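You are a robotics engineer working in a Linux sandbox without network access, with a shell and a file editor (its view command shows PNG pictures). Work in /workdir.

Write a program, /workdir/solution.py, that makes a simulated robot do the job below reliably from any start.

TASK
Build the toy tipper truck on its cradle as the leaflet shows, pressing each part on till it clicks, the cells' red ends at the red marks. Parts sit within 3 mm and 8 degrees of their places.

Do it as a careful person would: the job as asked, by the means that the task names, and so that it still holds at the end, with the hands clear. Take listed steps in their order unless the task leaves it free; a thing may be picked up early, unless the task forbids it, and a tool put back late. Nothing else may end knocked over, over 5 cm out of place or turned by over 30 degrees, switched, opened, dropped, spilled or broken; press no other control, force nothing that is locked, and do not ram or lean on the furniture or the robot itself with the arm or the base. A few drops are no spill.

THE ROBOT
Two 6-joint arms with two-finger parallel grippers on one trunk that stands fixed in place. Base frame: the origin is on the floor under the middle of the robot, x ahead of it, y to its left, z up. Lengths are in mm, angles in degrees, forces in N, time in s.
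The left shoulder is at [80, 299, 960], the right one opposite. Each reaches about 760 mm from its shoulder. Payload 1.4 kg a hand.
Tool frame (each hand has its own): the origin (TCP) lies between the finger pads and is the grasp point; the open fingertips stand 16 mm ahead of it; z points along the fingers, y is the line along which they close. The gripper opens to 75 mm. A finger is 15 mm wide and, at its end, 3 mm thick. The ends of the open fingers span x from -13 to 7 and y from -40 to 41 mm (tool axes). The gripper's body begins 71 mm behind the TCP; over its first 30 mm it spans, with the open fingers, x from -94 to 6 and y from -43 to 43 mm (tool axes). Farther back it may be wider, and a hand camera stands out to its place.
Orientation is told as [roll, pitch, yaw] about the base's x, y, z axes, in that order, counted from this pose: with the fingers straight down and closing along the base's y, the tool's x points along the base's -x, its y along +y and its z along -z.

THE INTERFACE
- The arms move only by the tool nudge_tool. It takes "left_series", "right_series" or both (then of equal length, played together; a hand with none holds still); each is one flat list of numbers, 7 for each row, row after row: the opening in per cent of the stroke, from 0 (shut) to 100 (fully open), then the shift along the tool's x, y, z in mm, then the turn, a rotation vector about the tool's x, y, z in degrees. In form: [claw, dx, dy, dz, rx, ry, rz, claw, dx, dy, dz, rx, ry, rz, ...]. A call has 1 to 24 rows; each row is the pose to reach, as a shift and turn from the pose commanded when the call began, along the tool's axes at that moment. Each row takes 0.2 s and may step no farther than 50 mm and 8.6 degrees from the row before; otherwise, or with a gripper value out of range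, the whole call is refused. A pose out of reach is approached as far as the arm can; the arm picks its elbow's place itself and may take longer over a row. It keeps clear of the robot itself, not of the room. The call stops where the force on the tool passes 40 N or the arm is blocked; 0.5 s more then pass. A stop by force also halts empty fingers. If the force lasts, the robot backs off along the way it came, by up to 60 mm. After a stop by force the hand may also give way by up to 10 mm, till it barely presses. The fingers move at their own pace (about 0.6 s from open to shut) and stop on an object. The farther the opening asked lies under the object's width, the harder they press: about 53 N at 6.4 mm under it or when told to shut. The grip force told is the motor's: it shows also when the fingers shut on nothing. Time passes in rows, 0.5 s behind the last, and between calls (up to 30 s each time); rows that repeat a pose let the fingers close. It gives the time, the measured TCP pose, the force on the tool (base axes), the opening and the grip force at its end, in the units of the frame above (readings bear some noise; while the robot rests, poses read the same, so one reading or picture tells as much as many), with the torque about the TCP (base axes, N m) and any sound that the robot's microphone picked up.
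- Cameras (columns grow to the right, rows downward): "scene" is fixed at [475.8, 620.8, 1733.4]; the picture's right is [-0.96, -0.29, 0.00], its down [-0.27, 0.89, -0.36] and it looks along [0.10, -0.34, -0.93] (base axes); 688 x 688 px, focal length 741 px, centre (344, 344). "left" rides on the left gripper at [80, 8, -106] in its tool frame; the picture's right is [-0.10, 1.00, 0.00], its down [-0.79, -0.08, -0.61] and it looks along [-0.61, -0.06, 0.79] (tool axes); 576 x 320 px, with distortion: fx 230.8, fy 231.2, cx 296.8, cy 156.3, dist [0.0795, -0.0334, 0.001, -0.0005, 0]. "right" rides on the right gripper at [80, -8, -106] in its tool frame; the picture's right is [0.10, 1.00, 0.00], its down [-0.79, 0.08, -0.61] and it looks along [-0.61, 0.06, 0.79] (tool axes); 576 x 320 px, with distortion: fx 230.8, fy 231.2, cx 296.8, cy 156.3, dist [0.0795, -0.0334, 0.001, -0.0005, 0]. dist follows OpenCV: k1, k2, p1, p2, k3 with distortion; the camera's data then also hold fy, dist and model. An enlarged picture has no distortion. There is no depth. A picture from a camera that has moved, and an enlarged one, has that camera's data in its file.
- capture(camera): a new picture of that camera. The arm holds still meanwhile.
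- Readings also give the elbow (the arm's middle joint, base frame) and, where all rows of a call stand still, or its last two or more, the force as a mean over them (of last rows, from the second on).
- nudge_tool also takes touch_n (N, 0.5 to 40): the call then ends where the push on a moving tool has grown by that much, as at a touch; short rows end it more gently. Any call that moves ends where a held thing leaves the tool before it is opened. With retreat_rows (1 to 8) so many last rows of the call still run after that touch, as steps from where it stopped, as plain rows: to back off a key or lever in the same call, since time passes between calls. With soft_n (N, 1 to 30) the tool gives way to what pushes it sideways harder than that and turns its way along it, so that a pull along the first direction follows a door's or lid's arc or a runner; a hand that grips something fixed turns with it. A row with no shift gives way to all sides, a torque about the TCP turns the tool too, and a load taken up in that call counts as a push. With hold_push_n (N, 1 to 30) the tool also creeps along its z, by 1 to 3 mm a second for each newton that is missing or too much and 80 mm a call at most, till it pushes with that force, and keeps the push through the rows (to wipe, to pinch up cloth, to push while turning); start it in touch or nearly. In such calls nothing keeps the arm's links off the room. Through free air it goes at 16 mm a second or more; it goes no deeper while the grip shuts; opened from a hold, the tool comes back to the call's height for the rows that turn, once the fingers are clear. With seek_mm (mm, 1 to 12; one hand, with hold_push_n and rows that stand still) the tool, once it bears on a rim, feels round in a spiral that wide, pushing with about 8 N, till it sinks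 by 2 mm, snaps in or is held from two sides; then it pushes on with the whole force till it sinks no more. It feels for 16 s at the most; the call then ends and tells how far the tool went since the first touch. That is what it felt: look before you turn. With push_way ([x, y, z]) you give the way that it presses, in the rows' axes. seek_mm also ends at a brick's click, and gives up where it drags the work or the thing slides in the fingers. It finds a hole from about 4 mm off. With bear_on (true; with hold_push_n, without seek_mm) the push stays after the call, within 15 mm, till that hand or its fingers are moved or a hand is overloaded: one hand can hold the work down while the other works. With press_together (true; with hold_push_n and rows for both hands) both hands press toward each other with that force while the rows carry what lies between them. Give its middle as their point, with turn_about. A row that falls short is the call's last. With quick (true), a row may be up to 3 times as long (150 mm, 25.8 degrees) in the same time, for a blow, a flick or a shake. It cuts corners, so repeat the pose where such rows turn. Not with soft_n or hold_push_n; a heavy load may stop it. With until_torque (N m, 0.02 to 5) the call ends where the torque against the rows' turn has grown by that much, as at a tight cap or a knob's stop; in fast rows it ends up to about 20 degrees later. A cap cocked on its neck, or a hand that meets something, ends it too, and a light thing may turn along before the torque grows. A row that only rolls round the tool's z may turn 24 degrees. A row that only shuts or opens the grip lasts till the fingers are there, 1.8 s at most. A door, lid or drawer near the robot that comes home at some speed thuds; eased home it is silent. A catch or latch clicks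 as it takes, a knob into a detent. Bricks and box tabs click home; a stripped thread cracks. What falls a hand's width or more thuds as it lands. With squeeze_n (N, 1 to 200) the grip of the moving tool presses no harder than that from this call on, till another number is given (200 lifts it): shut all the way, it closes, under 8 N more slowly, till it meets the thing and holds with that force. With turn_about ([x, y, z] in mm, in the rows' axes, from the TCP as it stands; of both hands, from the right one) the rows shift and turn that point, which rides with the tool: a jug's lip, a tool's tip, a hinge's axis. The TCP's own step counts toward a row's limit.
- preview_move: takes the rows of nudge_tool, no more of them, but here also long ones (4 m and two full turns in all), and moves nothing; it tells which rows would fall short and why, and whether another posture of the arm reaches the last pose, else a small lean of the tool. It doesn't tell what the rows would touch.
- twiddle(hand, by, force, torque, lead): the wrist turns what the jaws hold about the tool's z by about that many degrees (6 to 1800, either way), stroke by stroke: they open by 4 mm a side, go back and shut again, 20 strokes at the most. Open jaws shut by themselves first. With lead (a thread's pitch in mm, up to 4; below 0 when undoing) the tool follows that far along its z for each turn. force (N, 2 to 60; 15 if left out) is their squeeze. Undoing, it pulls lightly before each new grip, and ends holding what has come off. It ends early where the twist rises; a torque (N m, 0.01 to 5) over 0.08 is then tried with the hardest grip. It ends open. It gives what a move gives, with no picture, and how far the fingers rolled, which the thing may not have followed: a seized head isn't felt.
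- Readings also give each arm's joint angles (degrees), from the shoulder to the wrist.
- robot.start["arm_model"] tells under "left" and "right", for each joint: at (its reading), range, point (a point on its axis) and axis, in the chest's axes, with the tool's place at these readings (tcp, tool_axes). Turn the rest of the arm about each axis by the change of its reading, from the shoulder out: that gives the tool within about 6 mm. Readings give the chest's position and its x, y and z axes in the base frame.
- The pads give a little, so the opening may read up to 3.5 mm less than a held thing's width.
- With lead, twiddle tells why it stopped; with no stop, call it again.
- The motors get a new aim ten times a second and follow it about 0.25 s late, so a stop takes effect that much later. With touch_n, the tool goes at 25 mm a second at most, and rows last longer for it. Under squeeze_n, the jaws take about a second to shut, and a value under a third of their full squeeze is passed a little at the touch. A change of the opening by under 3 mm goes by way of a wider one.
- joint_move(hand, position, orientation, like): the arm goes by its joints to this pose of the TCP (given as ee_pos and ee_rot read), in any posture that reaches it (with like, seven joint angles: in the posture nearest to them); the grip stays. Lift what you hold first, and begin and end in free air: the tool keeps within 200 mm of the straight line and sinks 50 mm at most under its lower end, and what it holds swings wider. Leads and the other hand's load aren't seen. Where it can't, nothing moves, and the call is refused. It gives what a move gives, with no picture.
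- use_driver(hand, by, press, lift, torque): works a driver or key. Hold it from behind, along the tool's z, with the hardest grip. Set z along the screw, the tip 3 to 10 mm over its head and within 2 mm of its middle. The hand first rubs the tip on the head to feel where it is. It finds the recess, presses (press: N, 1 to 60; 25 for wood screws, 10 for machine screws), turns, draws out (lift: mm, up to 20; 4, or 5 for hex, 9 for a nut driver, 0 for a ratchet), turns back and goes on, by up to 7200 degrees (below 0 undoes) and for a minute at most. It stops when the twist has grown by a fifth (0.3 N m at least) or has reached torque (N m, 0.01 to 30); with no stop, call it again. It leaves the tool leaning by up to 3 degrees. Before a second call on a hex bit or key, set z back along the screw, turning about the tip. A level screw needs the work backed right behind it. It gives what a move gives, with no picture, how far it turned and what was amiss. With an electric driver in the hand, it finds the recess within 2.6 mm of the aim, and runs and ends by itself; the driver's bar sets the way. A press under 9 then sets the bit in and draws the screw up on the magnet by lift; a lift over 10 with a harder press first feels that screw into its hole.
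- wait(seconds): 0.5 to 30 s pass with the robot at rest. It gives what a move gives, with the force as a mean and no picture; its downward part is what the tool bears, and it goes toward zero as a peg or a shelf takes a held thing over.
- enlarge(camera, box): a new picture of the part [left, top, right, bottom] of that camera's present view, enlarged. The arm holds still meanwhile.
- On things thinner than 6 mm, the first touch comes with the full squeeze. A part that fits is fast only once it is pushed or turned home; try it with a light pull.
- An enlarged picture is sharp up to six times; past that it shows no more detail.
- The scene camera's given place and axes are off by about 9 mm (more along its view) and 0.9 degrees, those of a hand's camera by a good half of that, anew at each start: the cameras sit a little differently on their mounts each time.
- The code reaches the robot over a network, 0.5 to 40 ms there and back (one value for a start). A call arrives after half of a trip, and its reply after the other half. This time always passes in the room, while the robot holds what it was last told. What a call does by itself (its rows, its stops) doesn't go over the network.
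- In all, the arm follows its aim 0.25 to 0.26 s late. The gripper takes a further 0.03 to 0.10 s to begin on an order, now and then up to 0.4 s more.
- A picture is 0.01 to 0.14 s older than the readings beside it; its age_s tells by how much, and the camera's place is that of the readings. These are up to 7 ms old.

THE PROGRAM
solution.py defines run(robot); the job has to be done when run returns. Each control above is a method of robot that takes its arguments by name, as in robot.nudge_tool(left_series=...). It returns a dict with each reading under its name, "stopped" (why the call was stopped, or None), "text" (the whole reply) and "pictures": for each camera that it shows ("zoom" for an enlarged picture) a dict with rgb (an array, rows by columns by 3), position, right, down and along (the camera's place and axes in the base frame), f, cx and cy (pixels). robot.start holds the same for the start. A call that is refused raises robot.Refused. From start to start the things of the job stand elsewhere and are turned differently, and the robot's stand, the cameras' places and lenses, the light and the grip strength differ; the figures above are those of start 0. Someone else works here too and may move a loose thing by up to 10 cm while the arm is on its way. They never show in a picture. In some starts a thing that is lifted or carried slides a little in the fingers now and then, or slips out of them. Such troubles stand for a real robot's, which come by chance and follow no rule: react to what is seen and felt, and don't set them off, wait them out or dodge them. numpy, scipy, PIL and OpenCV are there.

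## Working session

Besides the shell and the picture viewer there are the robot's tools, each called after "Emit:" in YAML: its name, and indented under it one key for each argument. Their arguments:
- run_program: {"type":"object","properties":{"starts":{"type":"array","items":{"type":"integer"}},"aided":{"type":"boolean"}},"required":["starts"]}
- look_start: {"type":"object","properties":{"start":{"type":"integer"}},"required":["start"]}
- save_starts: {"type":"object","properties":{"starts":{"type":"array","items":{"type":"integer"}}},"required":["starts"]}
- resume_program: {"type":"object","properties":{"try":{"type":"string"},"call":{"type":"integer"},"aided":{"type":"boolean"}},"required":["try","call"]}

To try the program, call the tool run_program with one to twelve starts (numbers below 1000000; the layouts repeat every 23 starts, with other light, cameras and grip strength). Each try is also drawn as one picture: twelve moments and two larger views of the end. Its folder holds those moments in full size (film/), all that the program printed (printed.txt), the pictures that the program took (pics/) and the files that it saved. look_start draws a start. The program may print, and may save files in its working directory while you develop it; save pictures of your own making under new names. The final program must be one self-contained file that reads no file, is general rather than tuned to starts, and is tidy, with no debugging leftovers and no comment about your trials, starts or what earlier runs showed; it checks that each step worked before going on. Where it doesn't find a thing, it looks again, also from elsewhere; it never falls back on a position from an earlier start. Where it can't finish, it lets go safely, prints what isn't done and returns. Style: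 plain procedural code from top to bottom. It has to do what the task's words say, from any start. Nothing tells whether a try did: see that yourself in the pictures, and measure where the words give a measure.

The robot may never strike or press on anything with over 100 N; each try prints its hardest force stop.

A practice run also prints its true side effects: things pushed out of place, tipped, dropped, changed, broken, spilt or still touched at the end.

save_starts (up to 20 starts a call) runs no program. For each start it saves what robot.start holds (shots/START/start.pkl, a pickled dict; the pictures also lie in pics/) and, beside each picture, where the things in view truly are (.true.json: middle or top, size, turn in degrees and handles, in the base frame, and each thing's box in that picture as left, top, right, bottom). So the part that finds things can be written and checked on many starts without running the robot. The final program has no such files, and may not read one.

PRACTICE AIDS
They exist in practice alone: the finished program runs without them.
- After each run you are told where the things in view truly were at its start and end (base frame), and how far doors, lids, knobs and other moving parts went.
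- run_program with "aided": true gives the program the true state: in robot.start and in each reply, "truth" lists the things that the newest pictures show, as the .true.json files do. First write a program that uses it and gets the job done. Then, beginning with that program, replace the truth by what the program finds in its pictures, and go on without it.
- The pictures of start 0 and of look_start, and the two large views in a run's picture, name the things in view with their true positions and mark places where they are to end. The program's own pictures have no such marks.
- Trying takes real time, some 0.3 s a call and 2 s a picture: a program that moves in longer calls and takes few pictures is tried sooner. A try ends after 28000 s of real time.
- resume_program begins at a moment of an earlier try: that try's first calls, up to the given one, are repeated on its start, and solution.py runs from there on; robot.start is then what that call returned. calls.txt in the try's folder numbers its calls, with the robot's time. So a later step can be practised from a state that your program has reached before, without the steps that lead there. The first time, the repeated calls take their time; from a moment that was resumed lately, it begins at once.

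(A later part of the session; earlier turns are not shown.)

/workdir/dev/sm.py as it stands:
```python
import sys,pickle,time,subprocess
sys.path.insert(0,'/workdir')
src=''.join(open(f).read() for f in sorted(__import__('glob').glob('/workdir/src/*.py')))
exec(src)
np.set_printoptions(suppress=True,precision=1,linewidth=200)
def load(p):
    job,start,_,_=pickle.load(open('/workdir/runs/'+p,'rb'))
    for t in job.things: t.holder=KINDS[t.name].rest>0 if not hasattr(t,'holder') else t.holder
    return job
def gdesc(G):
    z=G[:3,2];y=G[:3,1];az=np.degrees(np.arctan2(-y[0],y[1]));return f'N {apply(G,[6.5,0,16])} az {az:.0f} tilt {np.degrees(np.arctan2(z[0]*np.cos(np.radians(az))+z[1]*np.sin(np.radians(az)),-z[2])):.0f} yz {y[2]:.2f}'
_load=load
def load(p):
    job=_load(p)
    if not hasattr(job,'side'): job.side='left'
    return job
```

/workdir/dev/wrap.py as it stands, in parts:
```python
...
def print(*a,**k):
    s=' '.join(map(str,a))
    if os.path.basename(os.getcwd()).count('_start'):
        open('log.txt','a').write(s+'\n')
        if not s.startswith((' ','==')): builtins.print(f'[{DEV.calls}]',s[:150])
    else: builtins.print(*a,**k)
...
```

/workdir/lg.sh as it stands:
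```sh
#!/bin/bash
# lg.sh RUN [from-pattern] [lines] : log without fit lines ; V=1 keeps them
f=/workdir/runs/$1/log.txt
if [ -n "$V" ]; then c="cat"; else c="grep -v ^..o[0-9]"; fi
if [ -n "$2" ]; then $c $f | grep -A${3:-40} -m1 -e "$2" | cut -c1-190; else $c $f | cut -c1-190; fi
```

```bash
cd /workdir; cat > /tmp/sh.py <<'E'
import glob,re,numpy as np
for f in sorted(glob.glob('/workdir/runs/04[234]_start*/log.txt')):
    S=[];part='';last=None
    for l in open(f):
        m=re.match(r'== CK (\w+)',l)
        if m: part=m.group(1)
        m=re.match(r'  (o\d+) locate_hand share ([\d.]+) n (\d+)',l)
        if m: last=(float(m.group(2)),int(m.group(3)))
        m=re.match(r'  (o\d+) locate_truck share ([\d.]+) n (\d+)',l)
        if m: S.append((float(m.group(2)),int(m.group(3)),m.group(1),part,last[0]))
    S.sort()
    print(f.split('/')[-2],len(S),' '.join(f'{s[0]:.2f}/{s[4]:.2f}({s[1]},{s[2]},{s[3]})' for s in S[:4]), 'med %.2f'%np.median([s[0] for s in S]) if S else '')
E
python3 /tmp/sh.py; cat src/3_see.py | sed -n 1,200p
```

```text
043_start17 71 0.28/0.33(315,o277,wheel1) 0.29/0.32(596,o149,cover1) 0.30/0.31(369,o274,wheel1) 0.31/0.39(442,o164,cover1) med 0.49
043_start19 43 0.34/0.45(472,o146,cover1) 0.35/0.45(417,o142,cover1) 0.36/0.45(462,o138,cover1) 0.36/0.39(612,o134,cover1) med 0.50
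043_start22 88 0.36/0.41(636,o330,cover1) 0.38/0.47(415,o338,cover1) 0.39/0.44(477,o334,cover1) 0.41/0.48(459,o342,cover1) med 0.51
043_start37 64 0.33/0.45(473,o142,cover1) 0.33/0.39(529,o134,cover1) 0.38/0.47(446,o138,cover1) 0.42/0.45(793,o150,wheel1) med 0.53
044_start16 24 0.40/0.40(772,o085,seek106) 0.42/0.43(1033,o167,seek106) 0.42/0.40(1342,o071,seek106) 0.43/0.41(767,o154,seek106) med 0.47
044_start18 44 0.38/0.43(421,o133,cover1) 0.38/0.39(599,o129,cover1) 0.39/0.43(382,o137,cover1) 0.39/0.43(432,o141,cover1) med 0.48
044_start20 50 0.34/0.41(471,o152,cover1) 0.34/0.41(527,o147,cover1) 0.34/0.40(660,o142,cover1) 0.39/0.38(577,o188,wheel2) med 0.51
044_start21 46 0.33/0.40(624,o139,cover1) 0.37/0.37(576,o069,axle1) 0.38/0.45(427,o148,cover1) 0.38/0.42(460,o144,cover1) med 0.47
044_start57 47 0.33/0.38(638,o165,cover1) 0.37/0.44(420,o173,cover1) 0.37/0.44(456,o177,cover1) 0.39/0.38(525,o203,wheel2) med 0.49
044_start59 47 0.32/0.42(407,o149,cover1) 0.34/0.44(472,o153,cover1) 0.36/0.45(443,o145,cover1) 0.37/0.39(606,o141,cover1) med 0.51
044_start61 52 0.35/0.39(343,o177,wheel1) 0.35/0.38(588,o148,cover1) 0.36/0.45(385,o156,cover1) 0.38/0.44(409,o152,cover1) med 0.50
044_start69 39 0.09/0.31(470,o174,wheel2) 0.10/0.29(514,o247,seek600) 0.11/0.28(497,o169,wheel2) 0.11/0.27(515,o211,seek470) med 0.40
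044_start70 46 0.35/0.38(628,o131,cover1) 0.37/0.47(468,o143,cover1) 0.38/0.46(412,o139,cover1) 0.39/0.43(455,o135,cover1) med 0.49
044_start72 47 0.32/0.37(592,o141,cover1) 0.39/0.46(446,o153,cover1) 0.39/0.39(1164,o223,wheel4) 0.40/0.42(484,o178,wheel2) med 0.47
044_start73 15 0.40/0.43(576,o090,seek221) 0.44/0.42(780,o050,chassis1) 0.45/0.46(744,o035,chassis1) 0.45/0.45(1067,o098,seek221) med 0.49
044_start74 57 0.36/0.40(610,o146,cover1) 0.37/0.39(553,o181,wheel2) 0.38/0.47(419,o154,cover1) 0.40/0.46(444,o150,cover1) med 0.51
# ---------------------------------------------------------------- fitting shapes to pictures

BINS = 12


def find_edges(rgb):
    """Sub-pixel edge points of a picture, the angles of their normals and their strengths."""
    image = cv2.GaussianBlur(rgb.astype(np.float32), (0, 0), 1.0)
    gx, gy = (cv2.Sobel(image, -1, dx, 1 - dx) / 8 for dx in (1, 0))
    xx, xy, yy = (cv2.GaussianBlur(m.mean(2), (0, 0), 0.6) for m in (gx * gx, gx * gy, gy * gy))
    angle = np.arctan2(2 * xy, xx - yy) / 2
    strength = np.sqrt(np.hypot(xx - yy, 2 * xy))
    floor = np.maximum(2.2 * np.percentile(strength, 40), 0.5 + 0.007 * image.mean(2))
    rows, cols = np.indices(strength.shape, np.float32)
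    nx, ny = np.cos(angle), np.sin(angle)
    ahead, behind = (cv2.remap(strength, cols + s * nx, rows + s * ny, cv2.INTER_LINEAR) for s in (1, -1))
    ridge = (strength > floor) & (strength > ahead) & (strength >= behind)
    ridge[:2] = ridge[-2:] = ridge[:, :2] = ridge[:, -2:] = False
    off = (ahead - behind)[ridge] / (2 * (2 * strength - ahead - behind)[ridge])
    places = np.c_[cols[ridge] + off * nx[ridge], rows[ridge] + off * ny[ridge]] + 0.5
    return places, angle[ridge], (strength / floor)[ridge]


def edge_keys(pixels, angles):
    return np.c_[pixels, 4 * np.cos(2 * angles), 4 * np.sin(2 * angles)]


def set_edges(view, places, angles, strengths):
    view.places, view.angles, view.strengths = places, angles, strengths
    view.tree = cKDTree(edge_keys(places, angles))


def make_view(picture, balance=1):
    view = SimpleNamespace(rgb=picture["rgb"], size=np.array(picture["rgb"].shape[1::-1]), f=picture["f"],
                           centre=np.array([picture["cx"], picture["cy"]]),
                           pose=from_axes(*(picture[k] for k in ("position", "right", "down", "along"))),
                           balance=balance, blockers=[], maps={})
    set_edges(view, *find_edges(view.rgb))
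    return view


def without_seams(view):
    """A copy of a view without the edges of thin lines that have the same colour on both sides."""
    view, image = SimpleNamespace(**{**vars(view), "maps": {}}), cv2.GaussianBlur(np.float32(view.rgb), (0, 0), 1.2)
    across = 5 * np.c_[np.cos(view.angles), np.sin(view.angles)]
    one, other = (image[cells_of(view, view.places + side * across)] for side in (1, -1))
    keep = abs(one - other).max(1) > 4 + 0.08 * np.maximum(one, other).max(1)
    set_edges(view, view.places[keep], view.angles[keep], view.strengths[keep])
    return view


def project(view, points):
    local = apply(inv(view.pose), points)
    return view.centre + view.f * local[..., :2] / np.maximum(local[..., 2:], 1)


def cells_of(view, pixels):
    """Rows and columns of pixels; those outside the picture fall on its rim."""
    return tuple(pixels[..., k].clip(0, view.size[k] - 1).astype(int) for k in (1, 0))


def colour_map(view, colour):
    """Which pixels show a colour, or any of several."""
    if colour not in view.maps:
        balanced = (view.rgb / 255 * view.balance).clip(0, 1).astype(np.float32)
        hsv = cv2.cvtColor(cv2.GaussianBlur(balanced, (0, 0), 0.8), cv2.COLOR_RGB2HSV)
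        hsv[..., 0] = (hsv[..., 0] + 60) % 360 - 60
        hsv[..., 1] *= np.minimum(hsv[..., 2] / 0.33, 1)
        mask = np.any([((hsv >= COLOURS[one][::2]) & (hsv <= np.add(COLOURS[one][1::2], 0.001))).all(2)
                       for one in colour.split()], 0)
        mask[[0, -1]] = mask[:, [0, -1]] = False
        view.maps[colour] = mask
    return view.maps[colour]


def shows(view, colour, points):
    return colour_map(view, colour)[cells_of(view, project(view, points))]


def edge_map(view, width):
    """For each direction, how much nearer each pixel is to such an edge than its surroundings are."""
    if width not in view.maps:
        layers = []
        for k in range(BINS):
            near = abs(wrap(view.angles - k * np.pi / BINS, np.pi)) < 0.27
            layer = 0
            for least in (1, 3):
                free = np.ones(view.rgb.shape[:2], np.uint8)
                free[cells_of(view, view.places[near & (view.strengths > least)])] = 0
                distance = np.minimum(cv2.distanceTransform(free, cv2.DIST_L2, 3), 10 * width)
                layer = layer + np.exp(-0.5 * (distance / width) ** 2) / 2
            layer -= 0.7 * cv2.blur(layer, (int(8 * width) + 9,) * 2)
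            layer[[0, -1]] = layer[:, [0, -1]] = 0
            layers.append(layer)
        view.maps[width] = np.array(layers)
    return view.maps[width]


def in_sight(view, points, blockers):
    """The numbers of the points that lie in the picture and behind none of the blockers."""
    pixels = project(view, points)
    keep = np.flatnonzero(((pixels > 3) & (pixels < view.size - 3)).all(1))
    for form, place in blockers:
        keep = keep[~hidden(apply(inv(place), points[keep]), apply(inv(place), view.pose[:3, 3]), form)]
    return keep


def visible_edges(form, pose, view):
    """Points about 4 pixels apart on the edges that a view shows, and their directions (shape's frame)."""
    points, along = edge_points(form, apply(inv(pose), view.pose[:3, 3]), 4 / view.f)
    keep = in_sight(view, apply(pose, points), view.blockers + [(form, pose)])
    return points[keep], along[keep]


def image_edges(view, points, along):
    """Pixels of edge points and the angles of their edges' normals in the picture."""
    pixels = project(view, points)
    tangent = project(view, points + 0.1 * along) - pixels
    return pixels, np.arctan2(tangent[..., 0], -tangent[..., 1])


def match_edges(view, pixels, angles):
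    """For each edge point: its normal, the miss along it to the nearest like edge of the picture, and how
    far off that edge is. An edge of the picture counts only for the nearest of two that run side by side."""
    normals = np.c_[np.cos(angles), np.sin(angles)]
    keys = edge_keys(pixels, angles)
    apart, index = view.tree.query(keys)
    miss = ((view.places[index] - pixels) * normals).sum(1)
    hits = pixels + normals * miss[:, None]
    rivals = cKDTree(keys).query(edge_keys(hits, angles), k=4)[1].clip(0, len(keys) - 1)
    offset = hits[:, None] - pixels[rivals]
    across = abs((offset * normals[rivals]).sum(2))
    beside = (length(offset) ** 2 - across ** 2 < 7) & (abs(np.cos(angles[rivals] - angles[:, None])) > 0.95)
    taken = (beside & (across + 0.3 < abs(miss)[:, None])).any(1)
    return normals, miss, np.where(taken, 99, apart)


def pixel_rates(view, place, state, points):
    pixels = project(view, apply(place(state), points))
    return np.stack([(project(view, apply(place(state + 0.01 * e), points)) - pixels) / 0.01
                     for e in np.eye(len(state))], -1)


def direction_bins(angles):
    return np.rint(angles * BINS / np.pi).astype(int) % BINS


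def search(place, count, sights):
    """The best states of a swarm that narrows down on maps of the pictures' edges."""
    rng, start, seen = np.random.default_rng(0), np.zeros(count), []
    pose = place(start)
    for form, view in sights:
        points, along = visible_edges(form, pose, view)
        some = rng.permutation(len(points))[:350]
        pixels, angles = image_edges(view, apply(pose, points[some]), along[some] @ pose[:3, :3].T)
        seen.append((view, pixels, pixel_rates(view, place, start, points[some]), direction_bins(angles)))
    rates = np.vstack([s[2] for s in seen]).reshape(-1, count)
    if len(rates) < 20:
        return []
    sensitivity = rates.T @ rates / len(rates)
    swarm = rng.normal(size=(3000, count)) * 1.2
    for width in [w for w in (8, 5, 3) if w ** 2 < np.trace(sensitivity)] + [2, 1.3]:
        score = -1.5 * (swarm ** 2).sum(1)
        for view, pixels, rate, bins in seen:
            moved = pixels + (swarm @ rate.reshape(-1, count).T).reshape(len(swarm), -1, 2)
            score += edge_map(view, width)[(bins, *cells_of(view, moved))].sum(1)
        best = swarm[np.argsort(-score)[:100]]
        spread = np.linalg.cholesky(np.linalg.inv(sensitivity / (0.5 * width) ** 2 + 4 * np.eye(count)))
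        swarm = np.vstack([best, np.repeat(best, 12, 0) + rng.normal(size=(1200, count)) @ spread.T])
    chosen = []
    for state in best:
        if all((state - other) @ sensitivity @ (state - other) > 4 for other in chosen):
            chosen.append(state)
    return chosen[:3]


def refine(place, state, sights):
    """Least squares on the distances to the pictures' edges."""
    for widths in ((2.5, 2, 1.5, 1.2), (1.2, 1, 0.8, 0.8, 0.8)):
        seen = [(view, *visible_edges(form, place(state), view)) for form, view in sights]
        for width in widths:
            information, pull, found, pose = np.eye(len(state)), -state, np.zeros(0), place(state)
            for view, points, along in (s for s in seen if len(s[1]) > 4):
                pixels, angles = image_edges(view, apply(pose, points), along @ pose[:3, :3].T)
                normals, miss, apart = match_edges(view, pixels, angles)
                rates = np.einsum("ni,nik->nk", normals, pixel_rates(view, place, state, points))
                scale = view.f / length(apply(pose, points) - view.pose[:3, 3])
                width_here = width * np.maximum(1, 0.4 * scale)
                fits = (apart < 2 + 2 * width_here) / (1 + (miss / width_here) ** 2) ** 2
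                weight = fits / (0.6 + (0.6 * scale) ** 2)
                information += (rates.T * weight) @ rates
                pull = pull + rates.T @ (weight * miss)
                found = np.r_[found, fits * (apart < 2 + width_here)]
            state = state + np.linalg.solve(information, pull)
    return SimpleNamespace(pose=place(state), state=state, information=information, count=len(found),
                           share=(found.sum() - 0.5 * state @ state) / max(len(found), 30))


def fit(sights, pose, spread, pivot=None):
    """Fit one pose to pairs of a shape and a view. spread: how far it may be off along and about the pivot's axes,
```

```bash
cd /workdir; cat > /tmp/pp.py <<'E'
import glob,re
for f in sorted(glob.glob('/workdir/runs/0[34]*_start*/log.txt')):
    L=[l.rstrip() for l in open(f) if not l.startswith('  o')]
    clicked=False;part=''
    for i,l in enumerate(L):
        if l.startswith('== CK') and 'seek' not in l: clicked=False;part=l.split()[2]
        if 'heard' in l:
            for s in re.findall(r'snap|pop',l):
                if s=='pop': print(f.split('/')[-2],'after',part,'EXPL' if clicked else 'UNEXPL',l.strip()[:50],'|',L[i-1].strip()[:40],'|',L[i-2].strip()[:75])
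                clicked=s=='snap'
E
python3 /tmp/pp.py; sed -n 140,212p src/2_parts.py; sed -n 200,278p src/3_see.py
```

```text
031_start9 after wheel3 EXPL [535] heard: pop | [533] heard: snap | press_home[532] clicked False read [0.6 3.9 2.1] 150s
035_start7 after wheel3 EXPL [473] heard: snap, pop | press[472] F [  0. -10.  -1.] off [-3.1  | press[471] F [ 0.  -6.  -0.6] off [-3.5 -2.9  0.2 -0.7 -0.   0.8] read [-1.
035_start8 after cell2 EXPL [317] heard: pop | press_home[316] clicked True read [-0.8  | go_in[316] off [-0.3  0.8  1. ]
039_start7 after chassis1 EXPL [115] heard: pop | press_home[114] clicked True read [-0.4  | press[114] F [  0.   0. -11.] off [ 0.4 -0.5 -1.7 -0.1  0.1  0.1] read [-0.
041_start13 after chassis1 EXPL [130] heard: pop | press_home[129] clicked True read [-0.7  | press[129] F [  0.    0.  -15.4] off [ 1.5 -0.9 -3.  -0.3 -0.1  0. ] read [
043_start17 after wheel1 EXPL [540] heard: pop | press_home[539] clicked True | press[539] F [ 0.  -6.  -0.6] off [-1.8 -6.2  0.2 -0.6 -0.4  0.4]
043_start19 after chassis1 EXPL [120] heard: pop | press_home[119] clicked True 9s | press[119] F [  0.    0.  -20.9] off [ 2.  -0.6 -2.4 -0.6 -0.2  0.1]
044_start59 after chassis1 EXPL [140] heard: pop | press_home[139] clicked True | press[139] F [  0.    0.  -20.9] off [ 1.8 -2.5 -5.  -0.2 -0.4  0. ]
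044_start61 after wheel1 EXPL [405] heard: pop | press_home[404] clicked True | press[404] F [ 0.  -6.  -0.6] off [-0.7 -2.  -0.4 -0.5  0.7 -0.1]
044_start69 after chassis1 EXPL [114] heard: pop | press_home[113] clicked True | press[113] F [  0.    0.  -15.4] off [ 0.7 -0.3 -2.9 -0.3  0.   0. ]
044_start69 after wheel2 UNEXPL [390] heard: pop | == CK wheel2 call 389 clock 576.2 real 9 | press_home[386] clicked True
044_start73 after chassis1 EXPL [129] heard: pop | stopped in row 2 (left hand): t | press_home[128] clicked True | press[128] F [  0.   0. -11.] off [ 1.1 -1.9 -0.7 -0.5 -0.  -0. ]
044_start73 after chassis1 EXPL [148] heard: pop | press_home[147] clicked True | press[147] F [  0.   0. -11.] off [ 1.2 -1.  -1.1 -0.3  0.2 -0.1]
    beacon=kind(beacon_solids(), patch("orange", (0, -4, 4), (0, -4, 4), 12), period=1),
    holder=kind([box(-48, 48, -32, 32, 0, 5.5)], []),
)
PARTS = ["chassis", "axle", "gearbox"] + 2 * ["cell"] + ["cover"] + 4 * ["wheel"] + ["cab", "bed", "beacon"]

# How things may come to lie when they fall, as turns about x and y, and the axes that the round ones have.
UPRIGHT = (0, 0)
LIES = dict(axle=[(0, 90)], gearbox=[(0, -90), (0, 180)], cover=[(0, 90), (90, 0), (0, 180)],
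            wheel=[(90, 0), (-90, 0)], cab=[(0, -90), (0, 99), (90, 0), (-90, 0), (0, 180)],
            bed=[(0, 90), (90, 0), (-90, 0), (0, 171)], beacon=[(0, 90), (0, 180)])
AXES = dict(cell=0, wheel=1, beacon=2)

# Where they can be held however they lie: the axis that the fingers close along, the width and the place.
HANDLES = dict(chassis=[(1, 54, (0, 0, 8))], axle=[(1, 30, (0, 0, 7))], cell=[(1, 14, (0, 0, 0))],
               gearbox=[(1, 26, (-1, 0, 8)), (1, 26, (-1, 0, 15))],
               wheel=[(0, 44, (0, y, 0)) for y in (0, -5, 5, -9, 9)] + [(1, 16, (0, 0, 12))],
               cover=[(1, 54, (0, 0, 11)), (0, 58, (0, 0, 17))], cab=[(1, 52, (-2, 0, 28)), (0, 47, (0, 0, 18))],
               bed=[(1, 58, (20, 0, 20)), (0, 3, (59.5, 0, 36))], beacon=[(1, 16, (0, 0, 7))])

# Ranges of hue, saturation and value, in pictures that are balanced to give the cradle its own colour.
CRADLE_COLOUR = np.array([220, 215, 160])
COLOURS = dict(cream=(25, 95, 0.1, 0.6, 0.4, 1), yellow=(32, 62, 0.45, 1, 0.25, 1), orange=(8, 38, 0.5, 1, 0.35, 1),
               red=(-25, 14, 0.4, 1, 0.2, 1), green=(95, 175, 0.25, 1, 0.12, 1), white=(-60, 300, 0, 0.25, 0.55, 1),
               light=(-60, 300, 0, 0.26, 0.48, 1), dark=(-60, 300, 0, 0.15, 0, 0.45), black=(-60, 300, 0, 0.2, 0, 0.28))


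def lying(name, lie):
    """The pose of a thing that lies in this way on the table, with its middle over the origin."""
    pose = turn(*lie) @ shift(*-KINDS[name].middle)
    return shift(z=-apply(pose, KINDS[name].form.corners)[:, 2].min()) @ pose


def lie_of(thing):
    return max([UPRIGHT] + LIES.get(thing.name, []), key=lambda lie: turn(*lie)[2, :3] @ thing.pose[2, :3])


def better_lies(name, lie):
    """The ways to lie that are nearer to upright than this one, the nearest first."""
    return [other for other in [UPRIGHT] + LIES.get(name, []) if turn(*other)[2, 2] > turn(*lie)[2, 2] + 0.5]


def fallen(name):
    """A kind with spots that tell it however it lies: some that show its colours, and some that show a change."""
    result = SimpleNamespace(**vars(KINDS[name]))
    some = result.middle + 0.8 * (np.random.default_rng(0).permutation(result.skin)[:40] - result.middle)
    colours = " ".join(sorted({colour for colour, _ in result.spots}))
    result.spots = [(colours, spot) for spot in [result.middle, *some]]
    if name == "cell":
        result.spots = 5 * KINDS[name].spots
    if name == "gearbox":
        result.spots += 5 * (patch("light", (16, 22), (-2, 2), 20) + patch("dark", (16, 22), (-2, 2), 1.4))
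    if name == "wheel":
        result.spots = [(colour, spot) for colour, radius in (("black", 18), ("yellow", 8))
                        for spot in round_bar(1, (0, 0), (-7, radius), (7, radius))[::2]]
    result.spots = result.spots + [("change", spot) for spot in some]
    return result


def on_end(name, pose):
    """Whether it is a round thing whose axis stands upright."""
    return name in AXES and abs(pose[2, AXES[name]]) > 0.97


def spun(name, angle):
    """A turn about a round thing's own axis."""
    return from_six(angle * np.eye(6)[3 + AXES.get(name, 0)])


def freedom(name, shifts, turns):
    """A spread along and about a thing's own axes; a round one's spin can't be seen."""
    return [shifts] * 3 + [turns * (axis != AXES.get(name)) for axis in range(3)]


    """Fit one pose to pairs of a shape and a view. spread: how far it may be off along and about the pivot's axes,
    as six figures or as the columns of a matrix. The result's share tells how much of its edges is there."""
    pivot = pose if pivot is None else pivot
    axes = spread if np.ndim(spread) == 2 else np.diag(spread)[:, np.array(spread) > 0]
    rest = inv(pivot) @ pose

    def place(state):
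        return pivot @ from_six(axes @ state) @ rest

    starts = [np.zeros(axes.shape[1])] + search(place, axes.shape[1], sights)
    return max((refine(place, state, sights) for state in starts), key=lambda result: result.share)


def facing_spots(view, sort, pose):
    """The colours and places (in its frame) of those spots of a thing that it doesn't hide from the view."""
    colours, spots = (np.array(column) for column in zip(*sort.spots))
    eye = apply(inv(pose), view.pose[:3, 3])
    facing = ~hidden(spots + 6 * eye / length(eye), eye, sort.form)
    facing[0] |= not facing.any()
    return colours[facing], spots[facing]


def colour_share(view, sort, pose):
    """How many of a thing's coloured spots show, less how much of its main colour lies all round it."""
    colours, spots = facing_spots(view, sort, pose)
    spots = apply(pose, spots)
    shown = [shows(view, colours[k], spots[k]) for k in in_sight(view, spots, view.blockers)]
    outline = cv2.convexHull(project(view, apply(pose, sort.form.corners)).astype(np.float32))[:, 0]
    outward = outline - outline.mean(0)
    around = outline + outward / length(outward)[:, None] * 5 * view.f / length((pose - view.pose)[:3, 3])
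    main_colour = colour_map(view, sort.spots[0][0])
    return np.sum(shown) / max(len(shown), 1) - 0.5 * main_colour[cells_of(view, around)].mean()


def detect(view, sort, candidates, count, least=0.62):
    """The likeliest poses of a sort of thing by colours and edges. candidates: turns, each with places to try."""
    scores, poses = [], []
    for turned, places in (candidate for candidate in candidates if len(candidate[1])):
        spots = zip(*facing_spots(view, sort, shift(*places.mean(0)) @ turned))
        shown = np.mean([shows(view, colour, places + apply(turned, spot)) for colour, spot in spots], 0)
        places, shown = places[shown > least], shown[shown > least]
        if not len(places):
            continue
        eye = apply(inv(shift(*places.mean(0)) @ turned), view.pose[:3, 3])
        points, along = edge_points(sort.form, eye, 1.5 / length(eye))
        some = np.random.default_rng(0).permutation(len(points))[:250]
        some = some[~hidden(points[some], eye, sort.form)][:90]
        points, along = apply(turned, points[some]), along[some] @ turned[:3, :3].T
        pixels, angles = image_edges(view, places[:, None] + points, along)
        near = edge_map(view, max(2, round(1.8 * view.f / length(eye))))
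        score = near[(direction_bins(angles), *cells_of(view, pixels))].mean(1) + 0.7 * shown
        scores += list(np.sort(score)[-60:])
        poses += [shift(*place) @ turned for place in places[np.argsort(score)[-60:]]]
    poses, chosen = np.reshape(poses, (-1, 4, 4))[np.argsort(scores)[::-1]], []
    while len(poses) and len(chosen) < count:
        chosen.append(poses[0])
        apart = length(apply(poses - poses[0], [sort.middle])[:, 0])
        poses = poses[(apart > 14) | (length(gap(poses, poses[0])[:, 3:]) > 50)]
    return chosen


def detect_upright(view, name, places, count):
    """The likeliest poses of a kind of thing that stands upright near any of these places, with their scores."""
    sort = KINDS[name]
    places = places[shows(view, sort.spots[0][0], places + sort.spots[0][1])]
    poses = detect(view, sort, [(turn(z=angle), places) for angle in np.arange(0, sort.period, 7.5)], 5 + 2 * count)
    fits = [fit([(sort.form, view)], pose, (3, 3, 0, 0, 0, 5 * (sort.period > 1))) for pose in poses]
    return best_apart([(f.share + colour_share(view, sort, f.pose), f.pose) for f in fits])[:count]


def best_apart(results, least=13):
    """Scored poses from the best down, without those that lie at the place of a better one."""
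    chosen = []
    for score, pose in sorted(results, key=lambda result: -result[0]):
        if all(length((pose - other)[:2, 3]) >= least for _, other in chosen):
            chosen.append((score, pose))
    return chosen
```

```bash
cd /workdir; for r in runs/04[34]_start*; do grep -m1 "review" $r/log.txt | cut -c1-100; done; cat dev/ed.py; cat > /tmp/ws.py <<'E'
import glob,re,sys
for f in sorted(glob.glob('/workdir/runs/%s_start*/log.txt'%sys.argv[1])):
    out=[];cur='';on=False
    for l in open(f):
        if l.startswith('== CK') and 'seek' not in l and 'stuck' not in l:
            out.append(l.split()[2][:3]+':'+cur);cur=''
        elif l.startswith(' offer'): cur+='o'
        elif l.startswith(' poke'): cur+='p'
        elif l.startswith(' squeeze_on'): cur+='q'
        elif l.startswith(' set_down'): cur+='d'
        elif l.startswith('  SEEK'): cur+='S'
        elif 'heard' in l and 'pop' in l: cur+='!'
        elif 'stopped' in l: cur+='#'
        elif not l.startswith((' ','==')): cur+='t'
    print(f.split('/')[-2],' '.join(out[1:]),cur)
E
python3 /tmp/ws.py 044; python3 /tmp/ws.py 043
```

```text
 review[85] lost False off [ 0.6 -0.3  0.1 -0.5 -0.5 -0.3] 
 review[88] lost False off [ 0.6 -0.1  0.1 -0.3 -0.1 -0.1] 
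 review[97] lost False off [ 1.   0.   0.1 -0.5 -0.  -0.1] 
 review[89] lost False off [ 0.6 -0.   0.2 -0.4 -0.1 -0.1] 
 review[83] lost False off [ 1.2 -0.5  0.1 -0.2 -0.1 -0. ] 
 review[88] lost False off [ 0.1  0.1  0.3 -0.8 -0.3  0. ] 
 review[83] lost False off [ 0.2 -0.3  0.3 -0.8 -0.3 -0.3] 
 review[87] lost False off [ 0.4 -0.3  0.3 -0.8 -0.4 -0.4] 
 review[109] lost False off [-0.   0.5  0.2 -0.1 -0.2  0.1] 
 review[108] lost False off [ 0.4  0.1  0.4 -0.5 -0.4 -0.2] 
 review[85] lost False off [ 0.2 -0.4  0.2 -0.7 -0.3 -0.2] 
 review[83] lost False off [ 0.7 -0.3  0.1 -0.5  0.1 -0.4] 
 review[87] lost False off [ 0.3 -0.4  0.2 -0.7 -0.4 -0.3] 
 review[79] lost False off [ 0.3  0.4 -0.  -0.2 -0.3 -0. ] 
 review[93] lost False off [-0.3  0.2 -0.2 -0.3  0.1 -0. ] 
 review[80] lost False off [ 0.8 -0.4  0.1 -0.4 -0.1 -0.1] 
import re
def sub(f,a,b,n=1):
    f='/workdir/src/'+f;s=open(f).read();assert a in s,(f,a);open(f,'w').write(s.replace(a,b) if n==0 else s.replace(a,b,n))
def fn(f,name,new):
    f='/workdir/src/'+f;s=open(f).read();i=s.index('def '+name+'(');j=re.search(r'\n\n\n|\n*\Z',s[i:]).start()+i
    open(f,'w').write(s[:i]+new.strip('\n')+s[j:])
044_start16 cha:o axl:tSddoppdoppdoppdo ttt
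044_start18 cha:o axl:op gea:do cel:o cel:do cov:o whe:o whe:o whe:o whe:o cab:o bed:do bea:o t
044_start20 cha:o axl:op gea:tSdo cel:o cel:do cov:o whe:o whe:oq whe:o whe:oq cab:o bed:do bea:o t
044_start21 cha:o axl:op gea:do cel:o cel:op cov:o whe:o whe:o whe:o whe:o cab:o bed:do bea:o t
044_start57 cha:tSo axl:op gea:do cel:o cel:do cov:do whe:o whe:o whe:o whe:o cab:o bed:do bea:o t
044_start59 cha:#tSo axl:o!p gea:do cel:o cel:#tSo cov:o whe:o whe:o whe:o whe:o cab:o bed:tSo bea:o t
044_start61 cha:o axl:op gea:do cel:o cel:do cov:o whe:o whe:o!q whe:o whe:o cab:o bed:tSdo bea:o t
044_start69 cha:o axl:o!p gea:do cel:o cel:#tSo cov:o whe:o whe:o whe:!ottttSddottttStottttSott ttt
044_start70 cha:o axl:op gea:do cel:o cel:o cov:o whe:o whe:o whe:o whe:o cab:o bed:dtS#tSo bea:o## t
044_start72 cha:o axl:op gea:do cel:o cel:do cov:o whe:o whe:o whe:o whe:o cab:o bed:do bea:o t
044_start73 cha:o axl:o!#o!p gea:d#tSodtttdtttddtttdtttdtt ttdt
044_start74 cha:o axl:op gea:do cel:o cel:do cov:o whe:o whe:o whe:o whe:o cab:o bed:do bea:o##o##o t
043_start17 cha:o axl:o gea:do cel:o cel:do cov:tSo whe:o whe:ooooooodo!q whe:o whe:o cab:o bed:do bea:o t
043_start19 cha:o axl:o!p gea:do cel:o cel:do cov:tSo whe:o whe:o whe:o whe:o cab:o bed:dtSo bea:o t
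043_start22 cha:o axl:oooooo gea:doooooo cel:o cel:do cov:#tSo whe:o whe:oo whe:#tSddo whe:o cab:o bed:d#tSo bea:o t
043_start37 cha:o axl:o gea:o cel:o cel:do cov:o whe:o whe:o whe:oooooo whe:oo cab:do bed:do bea:o t
```

```bash
cd /workdir; ./lg.sh 044_start74 "CK bed1" 50 | cut -c1-230; ./lg.sh 044_start70 "CK cab1" 70 | cut -c1-230
```

```text
== CK bed1 call 572 clock 837.7 real 1446
 choose_grip[576] beacon at [-283.3  -75.5    7.9] h 146 up [0. 0. 1.]: N [-3.  0.  6.] az -0 tilt 54 lie (0, 0) 
 grasp[589] True width 15.1 in hand [ 1.1  0.  -0.8  0.   0.3  0. ] q [-10.7  77.4  43.5   3.6  89.5  -3. ] 31s
 draw_near[593] done 
 choose_grip[593] beacon at [-242.  -109.1    7.9] h 146 up [0. 0. 1.]: N [-3.  0.  4.] az -0 tilt 48 lie None 
 grasp[608] True width 14.7 in hand [0.7 0.  1.3 0.  0.4 0. ] q [-10.5  65.3  64.8   0.1  89.8  -3.2] 31s
 offer[622] 12 calls aside [0. 0. 0.] miss [ 0.3 -0.   1.4  0.1 -0.1 -0.2] q [ 20.6  25.1 111.7 -11.3  96.6   3.4] 48s
 go_in[623] off [-0.7  1.5  1.8] 
 press[624] F [ 0.   0.  -3.3] off [-0.2  0.3 -1.8  0.2  0.1  0. ] 
 press[625] F [ 0.   0.  -6.6] off [ 0.6  0.4 -3.   0.1  0.1  0. ] 
 press[626] F [  0.   0. -11.] off [ 0.8 -1.2 -5.1 -0.1 -0.2  0.2] 
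  [627] stopped in row 2 (left hand): the arm was blocked; the commanded pose is now the measured one
 press[627] F [  0.    0.  -15.4] off [-1.   2.5  0.4  1.1  0.6  0.3] 
  [628] stopped in row 6 (left hand): the arm was blocked; the commanded pose is now the measured one
 press[628] F [  0.    0.  -20.9] off [-0.9  3.   0.7  2.   0.9  0.4] 
 press_home[628] clicked False 18s
 how_far_out[629] 3.6 
 offer[659] 29 calls aside [ 0.7 -1.1  0. ] miss [-2.9  4.9  5.2  1.5  0.9  0.3] q [ 20.8  24.6 112.   -9.3  97.    4. ] 109s
 go_in[660] off [ 2.5 -3.6 -0.8] 
 press[661] F [ 0.   0.  -3.3] off [ 2.4 -4.4 -2.1 -1.2 -0.7  0.1] 
 press[662] F [ 0.   0.  -6.6] off [ 3.4 -4.5 -2.9 -1.3 -0.8 -0.1] 
 press[663] F [  0.   0. -11.] off [ 4.5 -6.  -5.5 -1.6 -0.7 -0. ] 
  [664] stopped in row 2 (left hand): the arm was blocked; the commanded pose is now the measured one
 press[664] F [  0.    0.  -15.4] off [ 1.9 -3.7 -0.7 -0.2  0.   0.3] 
  [665] stopped in row 6 (left hand): the arm was blocked; the commanded pose is now the measured one
 press[665] F [  0.    0.  -20.9] off [ 2.  -4.4 -1.   0.7  0.5  0.3] 
 press_home[665] clicked False 17s
 how_far_out[666] 8.2 
 offer[696] 29 calls aside [-0.7  1.1  0. ] miss [-1.7  3.4  4.8  0.8  0.3  0.1] q [ 21.2  25.6 111.1 -10.2  98.3   4.7] 105s
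 go_in[697] off [0.2 0.1 0.4] 
  [698] heard: snap
 press[698] F [ 0.   0.  -3.3] off [ 0.6 -0.5 -1.8 -0.  -0.  -0.1] 
 press_home[698] clicked True 
== CK beacon1 call 701 clock 1050.3 real 1860
The truck is built.
== CK cab1 call 491 clock 726.2 real 1241
 choose_grip[495] bed at [-212.     6.3   20.9] h 2 up [0. 0. 1.]: N [59.5 -6.  33. ] az 90 tilt 60 lie (0, 0) 
 grasp[508] True width 2.1 in hand [-0.9  0.  -1.4  0.   0.   0. ] q [ -7.1  67.1  59.5   3.7  48.5 -30.9] 31s
 go_in[518] off [-0.  -0.3  6.5] 
 press[519] F [ 0.  0. -2.] off [-0.1 -0.8  6.1  1.6  0.2 -0.2] 
 set_down[522] (0, 0) tool N [ 146.  -177.9   88.3] az 90 tilt 65 35s
 choose_grip[522] bed at [  86.4 -172.1   20.9] h 0 up [0. 0. 1.]: N [ 0. -0. 14.] az 180 tilt 46 lie None 
bed: the bed isn't where it was
 changes [8616, 8344, 963]
 spot_fallen[536] ['0.39 [-178.   67.   61.] [-1.  0.  0.]', '-0.13 [-178.   69.   61.] [-0.9  0.   0.4]']
 spot_fallen[537] ['1.43 [  85. -172.   26.] [0. 0. 1.]', '1.43 [  85. -172.   26.] [0. 0. 1.]']
 look_over N [  86.1 -174.    78.7] az 126 tilt 5
 spot_fallen[544] ['1.43 [  85. -172.   26.] [0. 0. 1.]', '1.29 [  84. -174.   36.] [-0.2  0.  -1. ]']
 make_sure[544] 2.85 [  87. -172.   26.] up [0. 0. 1.] 29s
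  SEEK[544] bed lost False at [  87.5 -171.7   26.4] up [0. 0. 1.] h -2 78s TRUE []
== CK seek544 call 544 clock 823.5 real 1414
 choose_grip[544] bed at [  87.5 -171.7   26.4] h -2 up [0. 0. 1.]: N [ 0. -0. 14.] az 180 tilt 46 lie None 
 grasp[555] True width 57.5 in hand [ 0.4 -0.  -0.   0.   0.1  0. ] q [ 23.3  22.9 135.6  -6.2 128.5  59.9] 37s
  [558] stopped in row 1 (left hand): the held thing left the tool; the commanded pose is now the measured one
bed: the bed left the fingers
 changes [8637, 8615, 917]
 spot_fallen[566] ['0.39 [-178.   65.   61.] [-1.  0.  0.]', '0.39 [-172.   78.   29.] [0. 1. 0.]']
 spot_fallen[567] ['1.47 [  85. -166.   26.] [0. 0. 1.]', '1.47 [  85. -166.   26.] [0. 0. 1.]']
 look_over N [  82.3 -164.8   84.3] az 126 tilt 6
 spot_fallen[574] ['1.47 [  85. -166.   26.] [0. 0. 1.]', '1.28 [  84. -168.   36.] [-0.2  0.  -1. ]']
 make_sure[574] 2.90 [  87. -166.   26.] up [0. 0. 1.] 30s
  SEEK[574] bed lost False at [  86.7 -165.8   26.4] up [0. 0. 1.] h -2 84s TRUE []
== CK seek574 call 574 clock 889.4 real 1545
 choose_grip[574] bed at [  86.7 -165.8   26.4] h -2 up [0. 0. 1.]: N [ 0. -0. 14.] az 180 tilt 46 lie None 
 grasp[584] True width 57.1 in hand [ 0.  -0.  -0.1  0.  -0.1 -0. ] q [ 23.9  25.  130.    2.1 129.3  60.2] 30s
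 offer[598] 12 calls aside [0. 0. 0.] miss [-0.5  0.3  0.3  0.   0.1 -0.2] q [ 19.8  54.5  58.4  40.6 131.3  56.8] 45s
 go_in[599] off [-0.1  0.3  0.9] 
  [600] heard: snap
 press[600] F [ 0.   0.  -3.3] off [ 0.9 -0.2 -1.1 -0.1  0.1  0.1] 
 press_home[600] clicked True 
== CK bed1 call 603 clock 944.4 real 1634
 choose_grip[607] beacon at [-284.3  -59.3    7.9] h 146 up [0. 0. 1.]: N [-3.  0.  6.] az -0 tilt 54 lie (0, 0) 
 grasp[619] True width 15.4 in hand [0.1 0.  0.3 0.  0.2 0. ] q [-9.4 78.7 40.9  2.9 91.   1.8] 27s
 draw_near[623] done 
 choose_grip[623] beacon at [-245.6  -90.2    7.9] h 146 up [-0.  0.  1.]: N [-3.  0.  4.] az -0 tilt 48 lie None 
 grasp[636] True width 14.9 in hand [-1.1  0.  -0.5  0.   0.3  0. ] q [-9.3 67.1 61.3  0.4 91.6  1.5] 23s
 offer[653] 15 calls aside [0. 0. 0.] miss [-0.5  1.2 -0.  -0.1  0.1 -0.3] q [ 20.8  23.6 113.5 -12.5  96.3   6.4] 50s
 go_in[654] off [-0.4  0.5  3.1] 
 press[655] F [ 0.   0.  -3.3] off [-0.1 -0.3 -0.1  0.5  0.   0.2] 
 press[656] F [ 0.   0.  -6.6] off [ 0.4 -0.4 -0.   0.6  0.2 -0. ] 
  [657] stopped in row 2 (left hand): the arm was blocked (hand on something outside); the commanded pose is now the measured one
 press[657] F [  0.   0. -11.] off [-3.3  4.3  3.7  2.1  1.1  0.2] 
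  [658] heard: snap | stopped in row 5 (left hand): the arm was blocked (hand on something outside); the commanded pose is now the measured one
 press[658] F [  0.    0.  -15.4] off [-2.1  0.9 -3.1  0.8  0.2  0.2] 
 press_home[658] clicked True 14s
== CK beacon1 call 661 clock 1034.1 real 1779
The truck is built.
```

```bash
cd /workdir; cat > /tmp/sf.py <<'E'
import glob,re,collections
D=collections.defaultdict(list)
for f in sorted(glob.glob('/workdir/runs/04[1234]_start*/log.txt')):
    L=[l.rstrip() for l in open(f) if not l.startswith('  o')]
    name=''
    for i,l in enumerate(L):
        m=re.match(r' choose_grip\[\d+\] (\w+)',l)
        if m: name=m.group(1)
        if 'heard: snap' in l:
            m=re.match(r' press\[\d+\] F \[([^\]]*)\]',L[i+1])
            nxt=[x for x in L[i+1:i+6] if x.startswith((' poke',' press_home',' squeeze'))]
            if m:
                F=[float(x) for x in m.group(1).split()]
                n=name+('_far' if F[1]<0 else '_near' if F[1]>0 else '')
                D[n+(' poke' if nxt and 'poke' in nxt[0] else '')].append(round(max(map(abs,F))))
            else: D[name].append(0)
for k,v in sorted(D.items()): print(k,sorted(collections.Counter(v).items()))
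E
python3 /tmp/sf.py; cat /tmp/t7.py; grep -h "set_down" -A1 runs/04[34]*/log.txt | grep "choose_grip" | grep -v "cell\|wheel" | cut -c1-90 | sort -k2,2
```

```text
axle [(3, 4), (11, 2), (15, 2), (21, 2)]
axle poke [(3, 5), (6, 9)]
beacon [(3, 12), (7, 1), (15, 1)]
bed [(3, 13), (7, 2)]
cab [(3, 10), (7, 5)]
cell [(3, 4), (4, 5), (7, 20), (11, 4)]
cell poke [(10, 1)]
cover [(0, 1), (3, 15)]
gearbox [(0, 1), (3, 13), (7, 3)]
wheel [(0, 9)]
wheel_far [(3, 4), (6, 18), (10, 4)]
wheel_near [(3, 1), (6, 28)]
exec(open('/workdir/dev/sm.py').read())
import json,glob,copy
WB0=shift(601,175.8,748)@turn(z=-135)
def layout(k):
    T=json.load(open(glob.glob(f'/workdir/shots/{k}/pics/*scene.true.json')[0]))
    T=T['things'] if isinstance(T,dict) else T
    out={};WB=WB0 if k!=14 else shift(550,-300,748)@turn(z=180)
    for t in T:
        n=t['name'].split()[-1]
        if n in('chassis','axle','gearbox','cover','cab','bed','beacon'):
            c=t.get('centre',t.get('middle'));K=KINDS[n]
            p=shift(*apply(inv(WB),c))@turn(z=t['yaw']-heading(WB))@shift(*-K.middle);p[2,3]=0;out[n]=p
    return out
L=[layout(k) for k in range(23)]
J={1:'034_start1',2:'038_start48',3:'034_start49',4:'039_start4',5:'034_start51',6:'039_start6',7:'039_start7',8:'038_start31',9:'033_start9',10:'035_start10',11:'040_start34',0:'039_start7',12:'041_start12',13:'041_start13',15:'041_start15'}
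def setup(k,lay):
    job=load(J.get(k,'041_start15')+'/ck_ready.pkl')
    for t in job.things:
        if t.name in lay: t.pose=lay[t.name].copy();t.home=t.pose.copy();note_pose(job,t,t.pose)
    return job
def run_through(job,tag,names):
    for n in PARTS:
        t=[t for t in job.things if t.name==n and not t.fitted][0];seats=seats_for(job,t)
        if n in names:
            t0=time.time()
            try:
                g,w,lie=choose_grip(job,t,seats);tool=t.pose@g
                q,room=reach(job,tool)
                cl=clearance(tool[None],hand_skin(job,min(75,w+8)),others(job,t),9)[0]
                sw=clearance((tool@inv(squared(g)))[None],KINDS[n].skin,others(job,t),40,[])[0]
                print(f'{tag} {n:8s}{t.pose[:2,3].round()} h{heading(t.pose):.0f} w{w} {"direct" if lie is None else "stage "} {gdesc(inv(t.pose)@tool)} e{q[2]+min(job.errors[2],0):.0f} room {room:.0f} cl {cl:.1f} sw {sw:.0f} spare {opening_for(job,t,tool,w,16)-w} {time.time()-t0:.0f}s'+(' <<<' if cl<0.5 or q[2]<30 else ''),flush=True)
            except Trouble as e: print(tag,n,t.pose[:2,3],'TROUBLE',e,flush=True)
        t.pose=seat_pose(seats[0]);t.fitted=True
if __name__=='__main__':
    if sys.argv[1]=='poses':
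        for n in L[0]: print(n,[(*l[n][:2,3].round().astype(int).tolist(),round(heading(l[n]))) for l in L if n in l])
    else:
      names=sys.argv[1].split(',') if sys.argv[1]!='all' else ('chassis','axle','gearbox','cover','cab','bed','beacon')
      for k in (map(int,sys.argv[2:]) if sys.argv[2:] else [k for k in range(23) if k!=14]): run_through(setup(k,L[k]),k,names)
 choose_grip[127] axle at [  65.2 -218.1    8. ] h -120 up [-1.  0.  0.]: W N [  61.8 -224
 choose_grip[153] axle at [  65.2 -218.1    7. ] h 48 up [0. 0. 1.]: N [-6.   0.   8.5] az
 choose_grip[246] axle at [  65.2 -218.1    7. ] h 36 up [0. 0. 1.]: N [-6.   0.   8.5] az
 choose_grip[340] axle at [  65.2 -218.1    7. ] h 36 up [0. 0. 1.]: N [-6.   0.   8.5] az
 choose_grip[428] axle at [  65.2 -218.1    7. ] h 36 up [0. 0. 1.]: N [-6.   0.   8.5] az
 choose_grip[522] bed at [  86.4 -172.1   20.9] h 0 up [0. 0. 1.]: N [ 0. -0. 14.] az 180 
 choose_grip[541] bed at [  56.6 -194.6   20.9] h 0 up [0. 0. 1.]: N [ 0.  0. 14.] az 180 
 choose_grip[543] bed at [  49.1 -182.6   20.9] h 0 up [0. 0. 1.]: N [ 0. -0. 14.] az 180 
 choose_grip[548] bed at [  70.5 -190.5   20.9] h 0 up [0. 0. 1.]: N [ 0. -0. 14.] az 180 
 choose_grip[550] bed at [  61.6 -179.5   20.9] h 0 up [0. 0. 1.]: N [ 0.  0. 14.] az 180 
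 choose_grip[550] bed at [  78.7 -163.6   20.9] h -36 up [0. 0. 1.]: N [ 0.  0. 14.] az 18
 choose_grip[585] bed at [  72.4 -199.8   20.9] h 0 up [0. 0. 1.]: N [ 0.  0. 14.] az 180 
 choose_grip[595] bed at [  61.1 -164.4   20.9] h -72 up [0. 0. 1.]: N [ 0.  0. 14.] az 18
 choose_grip[620] bed at [  39.8 -174.8   20.9] h 0 up [0. 0. 1.]: N [ 0. -0. 14.] az 180 
 choose_grip[693] bed at [  10.6 -199.1   20.9] h 0 up [0. 0. 1.]: N [ 0.  0. 14.] az 180 
 choose_grip[700] bed at [  71.4 -191.5   20.9] h 12 up [0. 0. 1.]: N [ 0. -0. 14.] az 180
 choose_grip[904] bed at [  21.3 -182.3   20.9] h -24 up [0. 0. 1.]: N [ 0.  0. 14.] az 18
 choose_grip[614] cab at [  71.4 -191.5   27.9] h 12 up [0. 0. 1.]: N [ 4. -0. 30.] az 180
 choose_grip[365] cover at [  39.8 -174.8    9.8] h 156 up [0. 0. 1.]: N [-6.  0.  9.] az 
 choose_grip[143] gearbox at [  10.6 -199.1   11.6] h -120 up [0. 0. 1.]: N [-1.   0.  12.
 choose_grip[154] gearbox at [  61.6 -179.5   11.6] h -132 up [0. 0. 1.]: N [-1.   0.  12.
 choose_grip[155] gearbox at [  73.9 -183.4   11.6] h -132 up [0. 0. 1.]: N [-1.   0.  12.
 choose_grip[159] gearbox at [  56.6 -194.6   11.6] h -132 up [0. 0. 1.]: N [-1.   0.  12.
 choose_grip[162] gearbox at [  78.7 -163.6   11.6] h -132 up [0. 0. 1.]: N [-1.   0.  12.
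 choose_grip[162] gearbox at [  86.4 -172.1   11.6] h -132 up [0. 0. 1.]: N [-1.   0.  12.
 choose_grip[163] gearbox at [  61.1 -164.4   11.6] h -132 up [0. 0. 1.]: N [-1.   0.  12.
 choose_grip[164] gearbox at [  49.1 -182.6   11.6] h -132 up [0. 0. 1.]: N [-1.   0.  12.
 choose_grip[170] gearbox at [  70.5 -190.5   11.6] h -132 up [0. 0. 1.]: N [-1.   0.  12.
 choose_grip[176] gearbox at [  72.4 -199.8   11.6] h 36 up [0. 0. 1.]: N [-1.   0.  12.5]
 choose_grip[182] gearbox at [  47.4 -179.5   11.6] h -132 up [0. 0. 1.]: N [-1.   0.  12.
 choose_grip[190] gearbox at [  75.2 -213.2   11.6] h -132 up [0. 0. 1.]: N [ 3.  -0.  12.
 choose_grip[191] gearbox at [  39.8 -174.8   11.6] h -132 up [0. 0. 1.]: N [-1.   0.  12.
 choose_grip[229] gearbox at [  21.3 -182.3   11.6] h -120 up [0. 0. 1.]: N [-1.   0.  12.
 choose_grip[286] gearbox at [  75.2 -213.2   11.6] h 0 up [0. 0. 1.]: N [-1.   0.  12.5] 
 choose_grip[330] gearbox at [  75.2 -213.2   11.6] h 0 up [0. 0. 1.]: N [-1.   0.  12.5] 
 choose_grip[376] gearbox at [  75.2 -213.2   11.6] h 0 up [0. 0. 1.]: N [-1.   0.  12.5] 
 choose_grip[397] gearbox at [  75.2 -213.2   11.6] h 0 up [0. 0. 1.]: N [-1.   0.  12.5] 
 choose_grip[438] gearbox at [  75.2 -213.2   11.6] h 0 up [0. 0. 1.]: N [-1.   0.  12.5] 
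 choose_grip[479] gearbox at [  75.2 -213.2   11.6] h 0 up [0. 0. 1.]: N [-1.   0.  12.5] 
```

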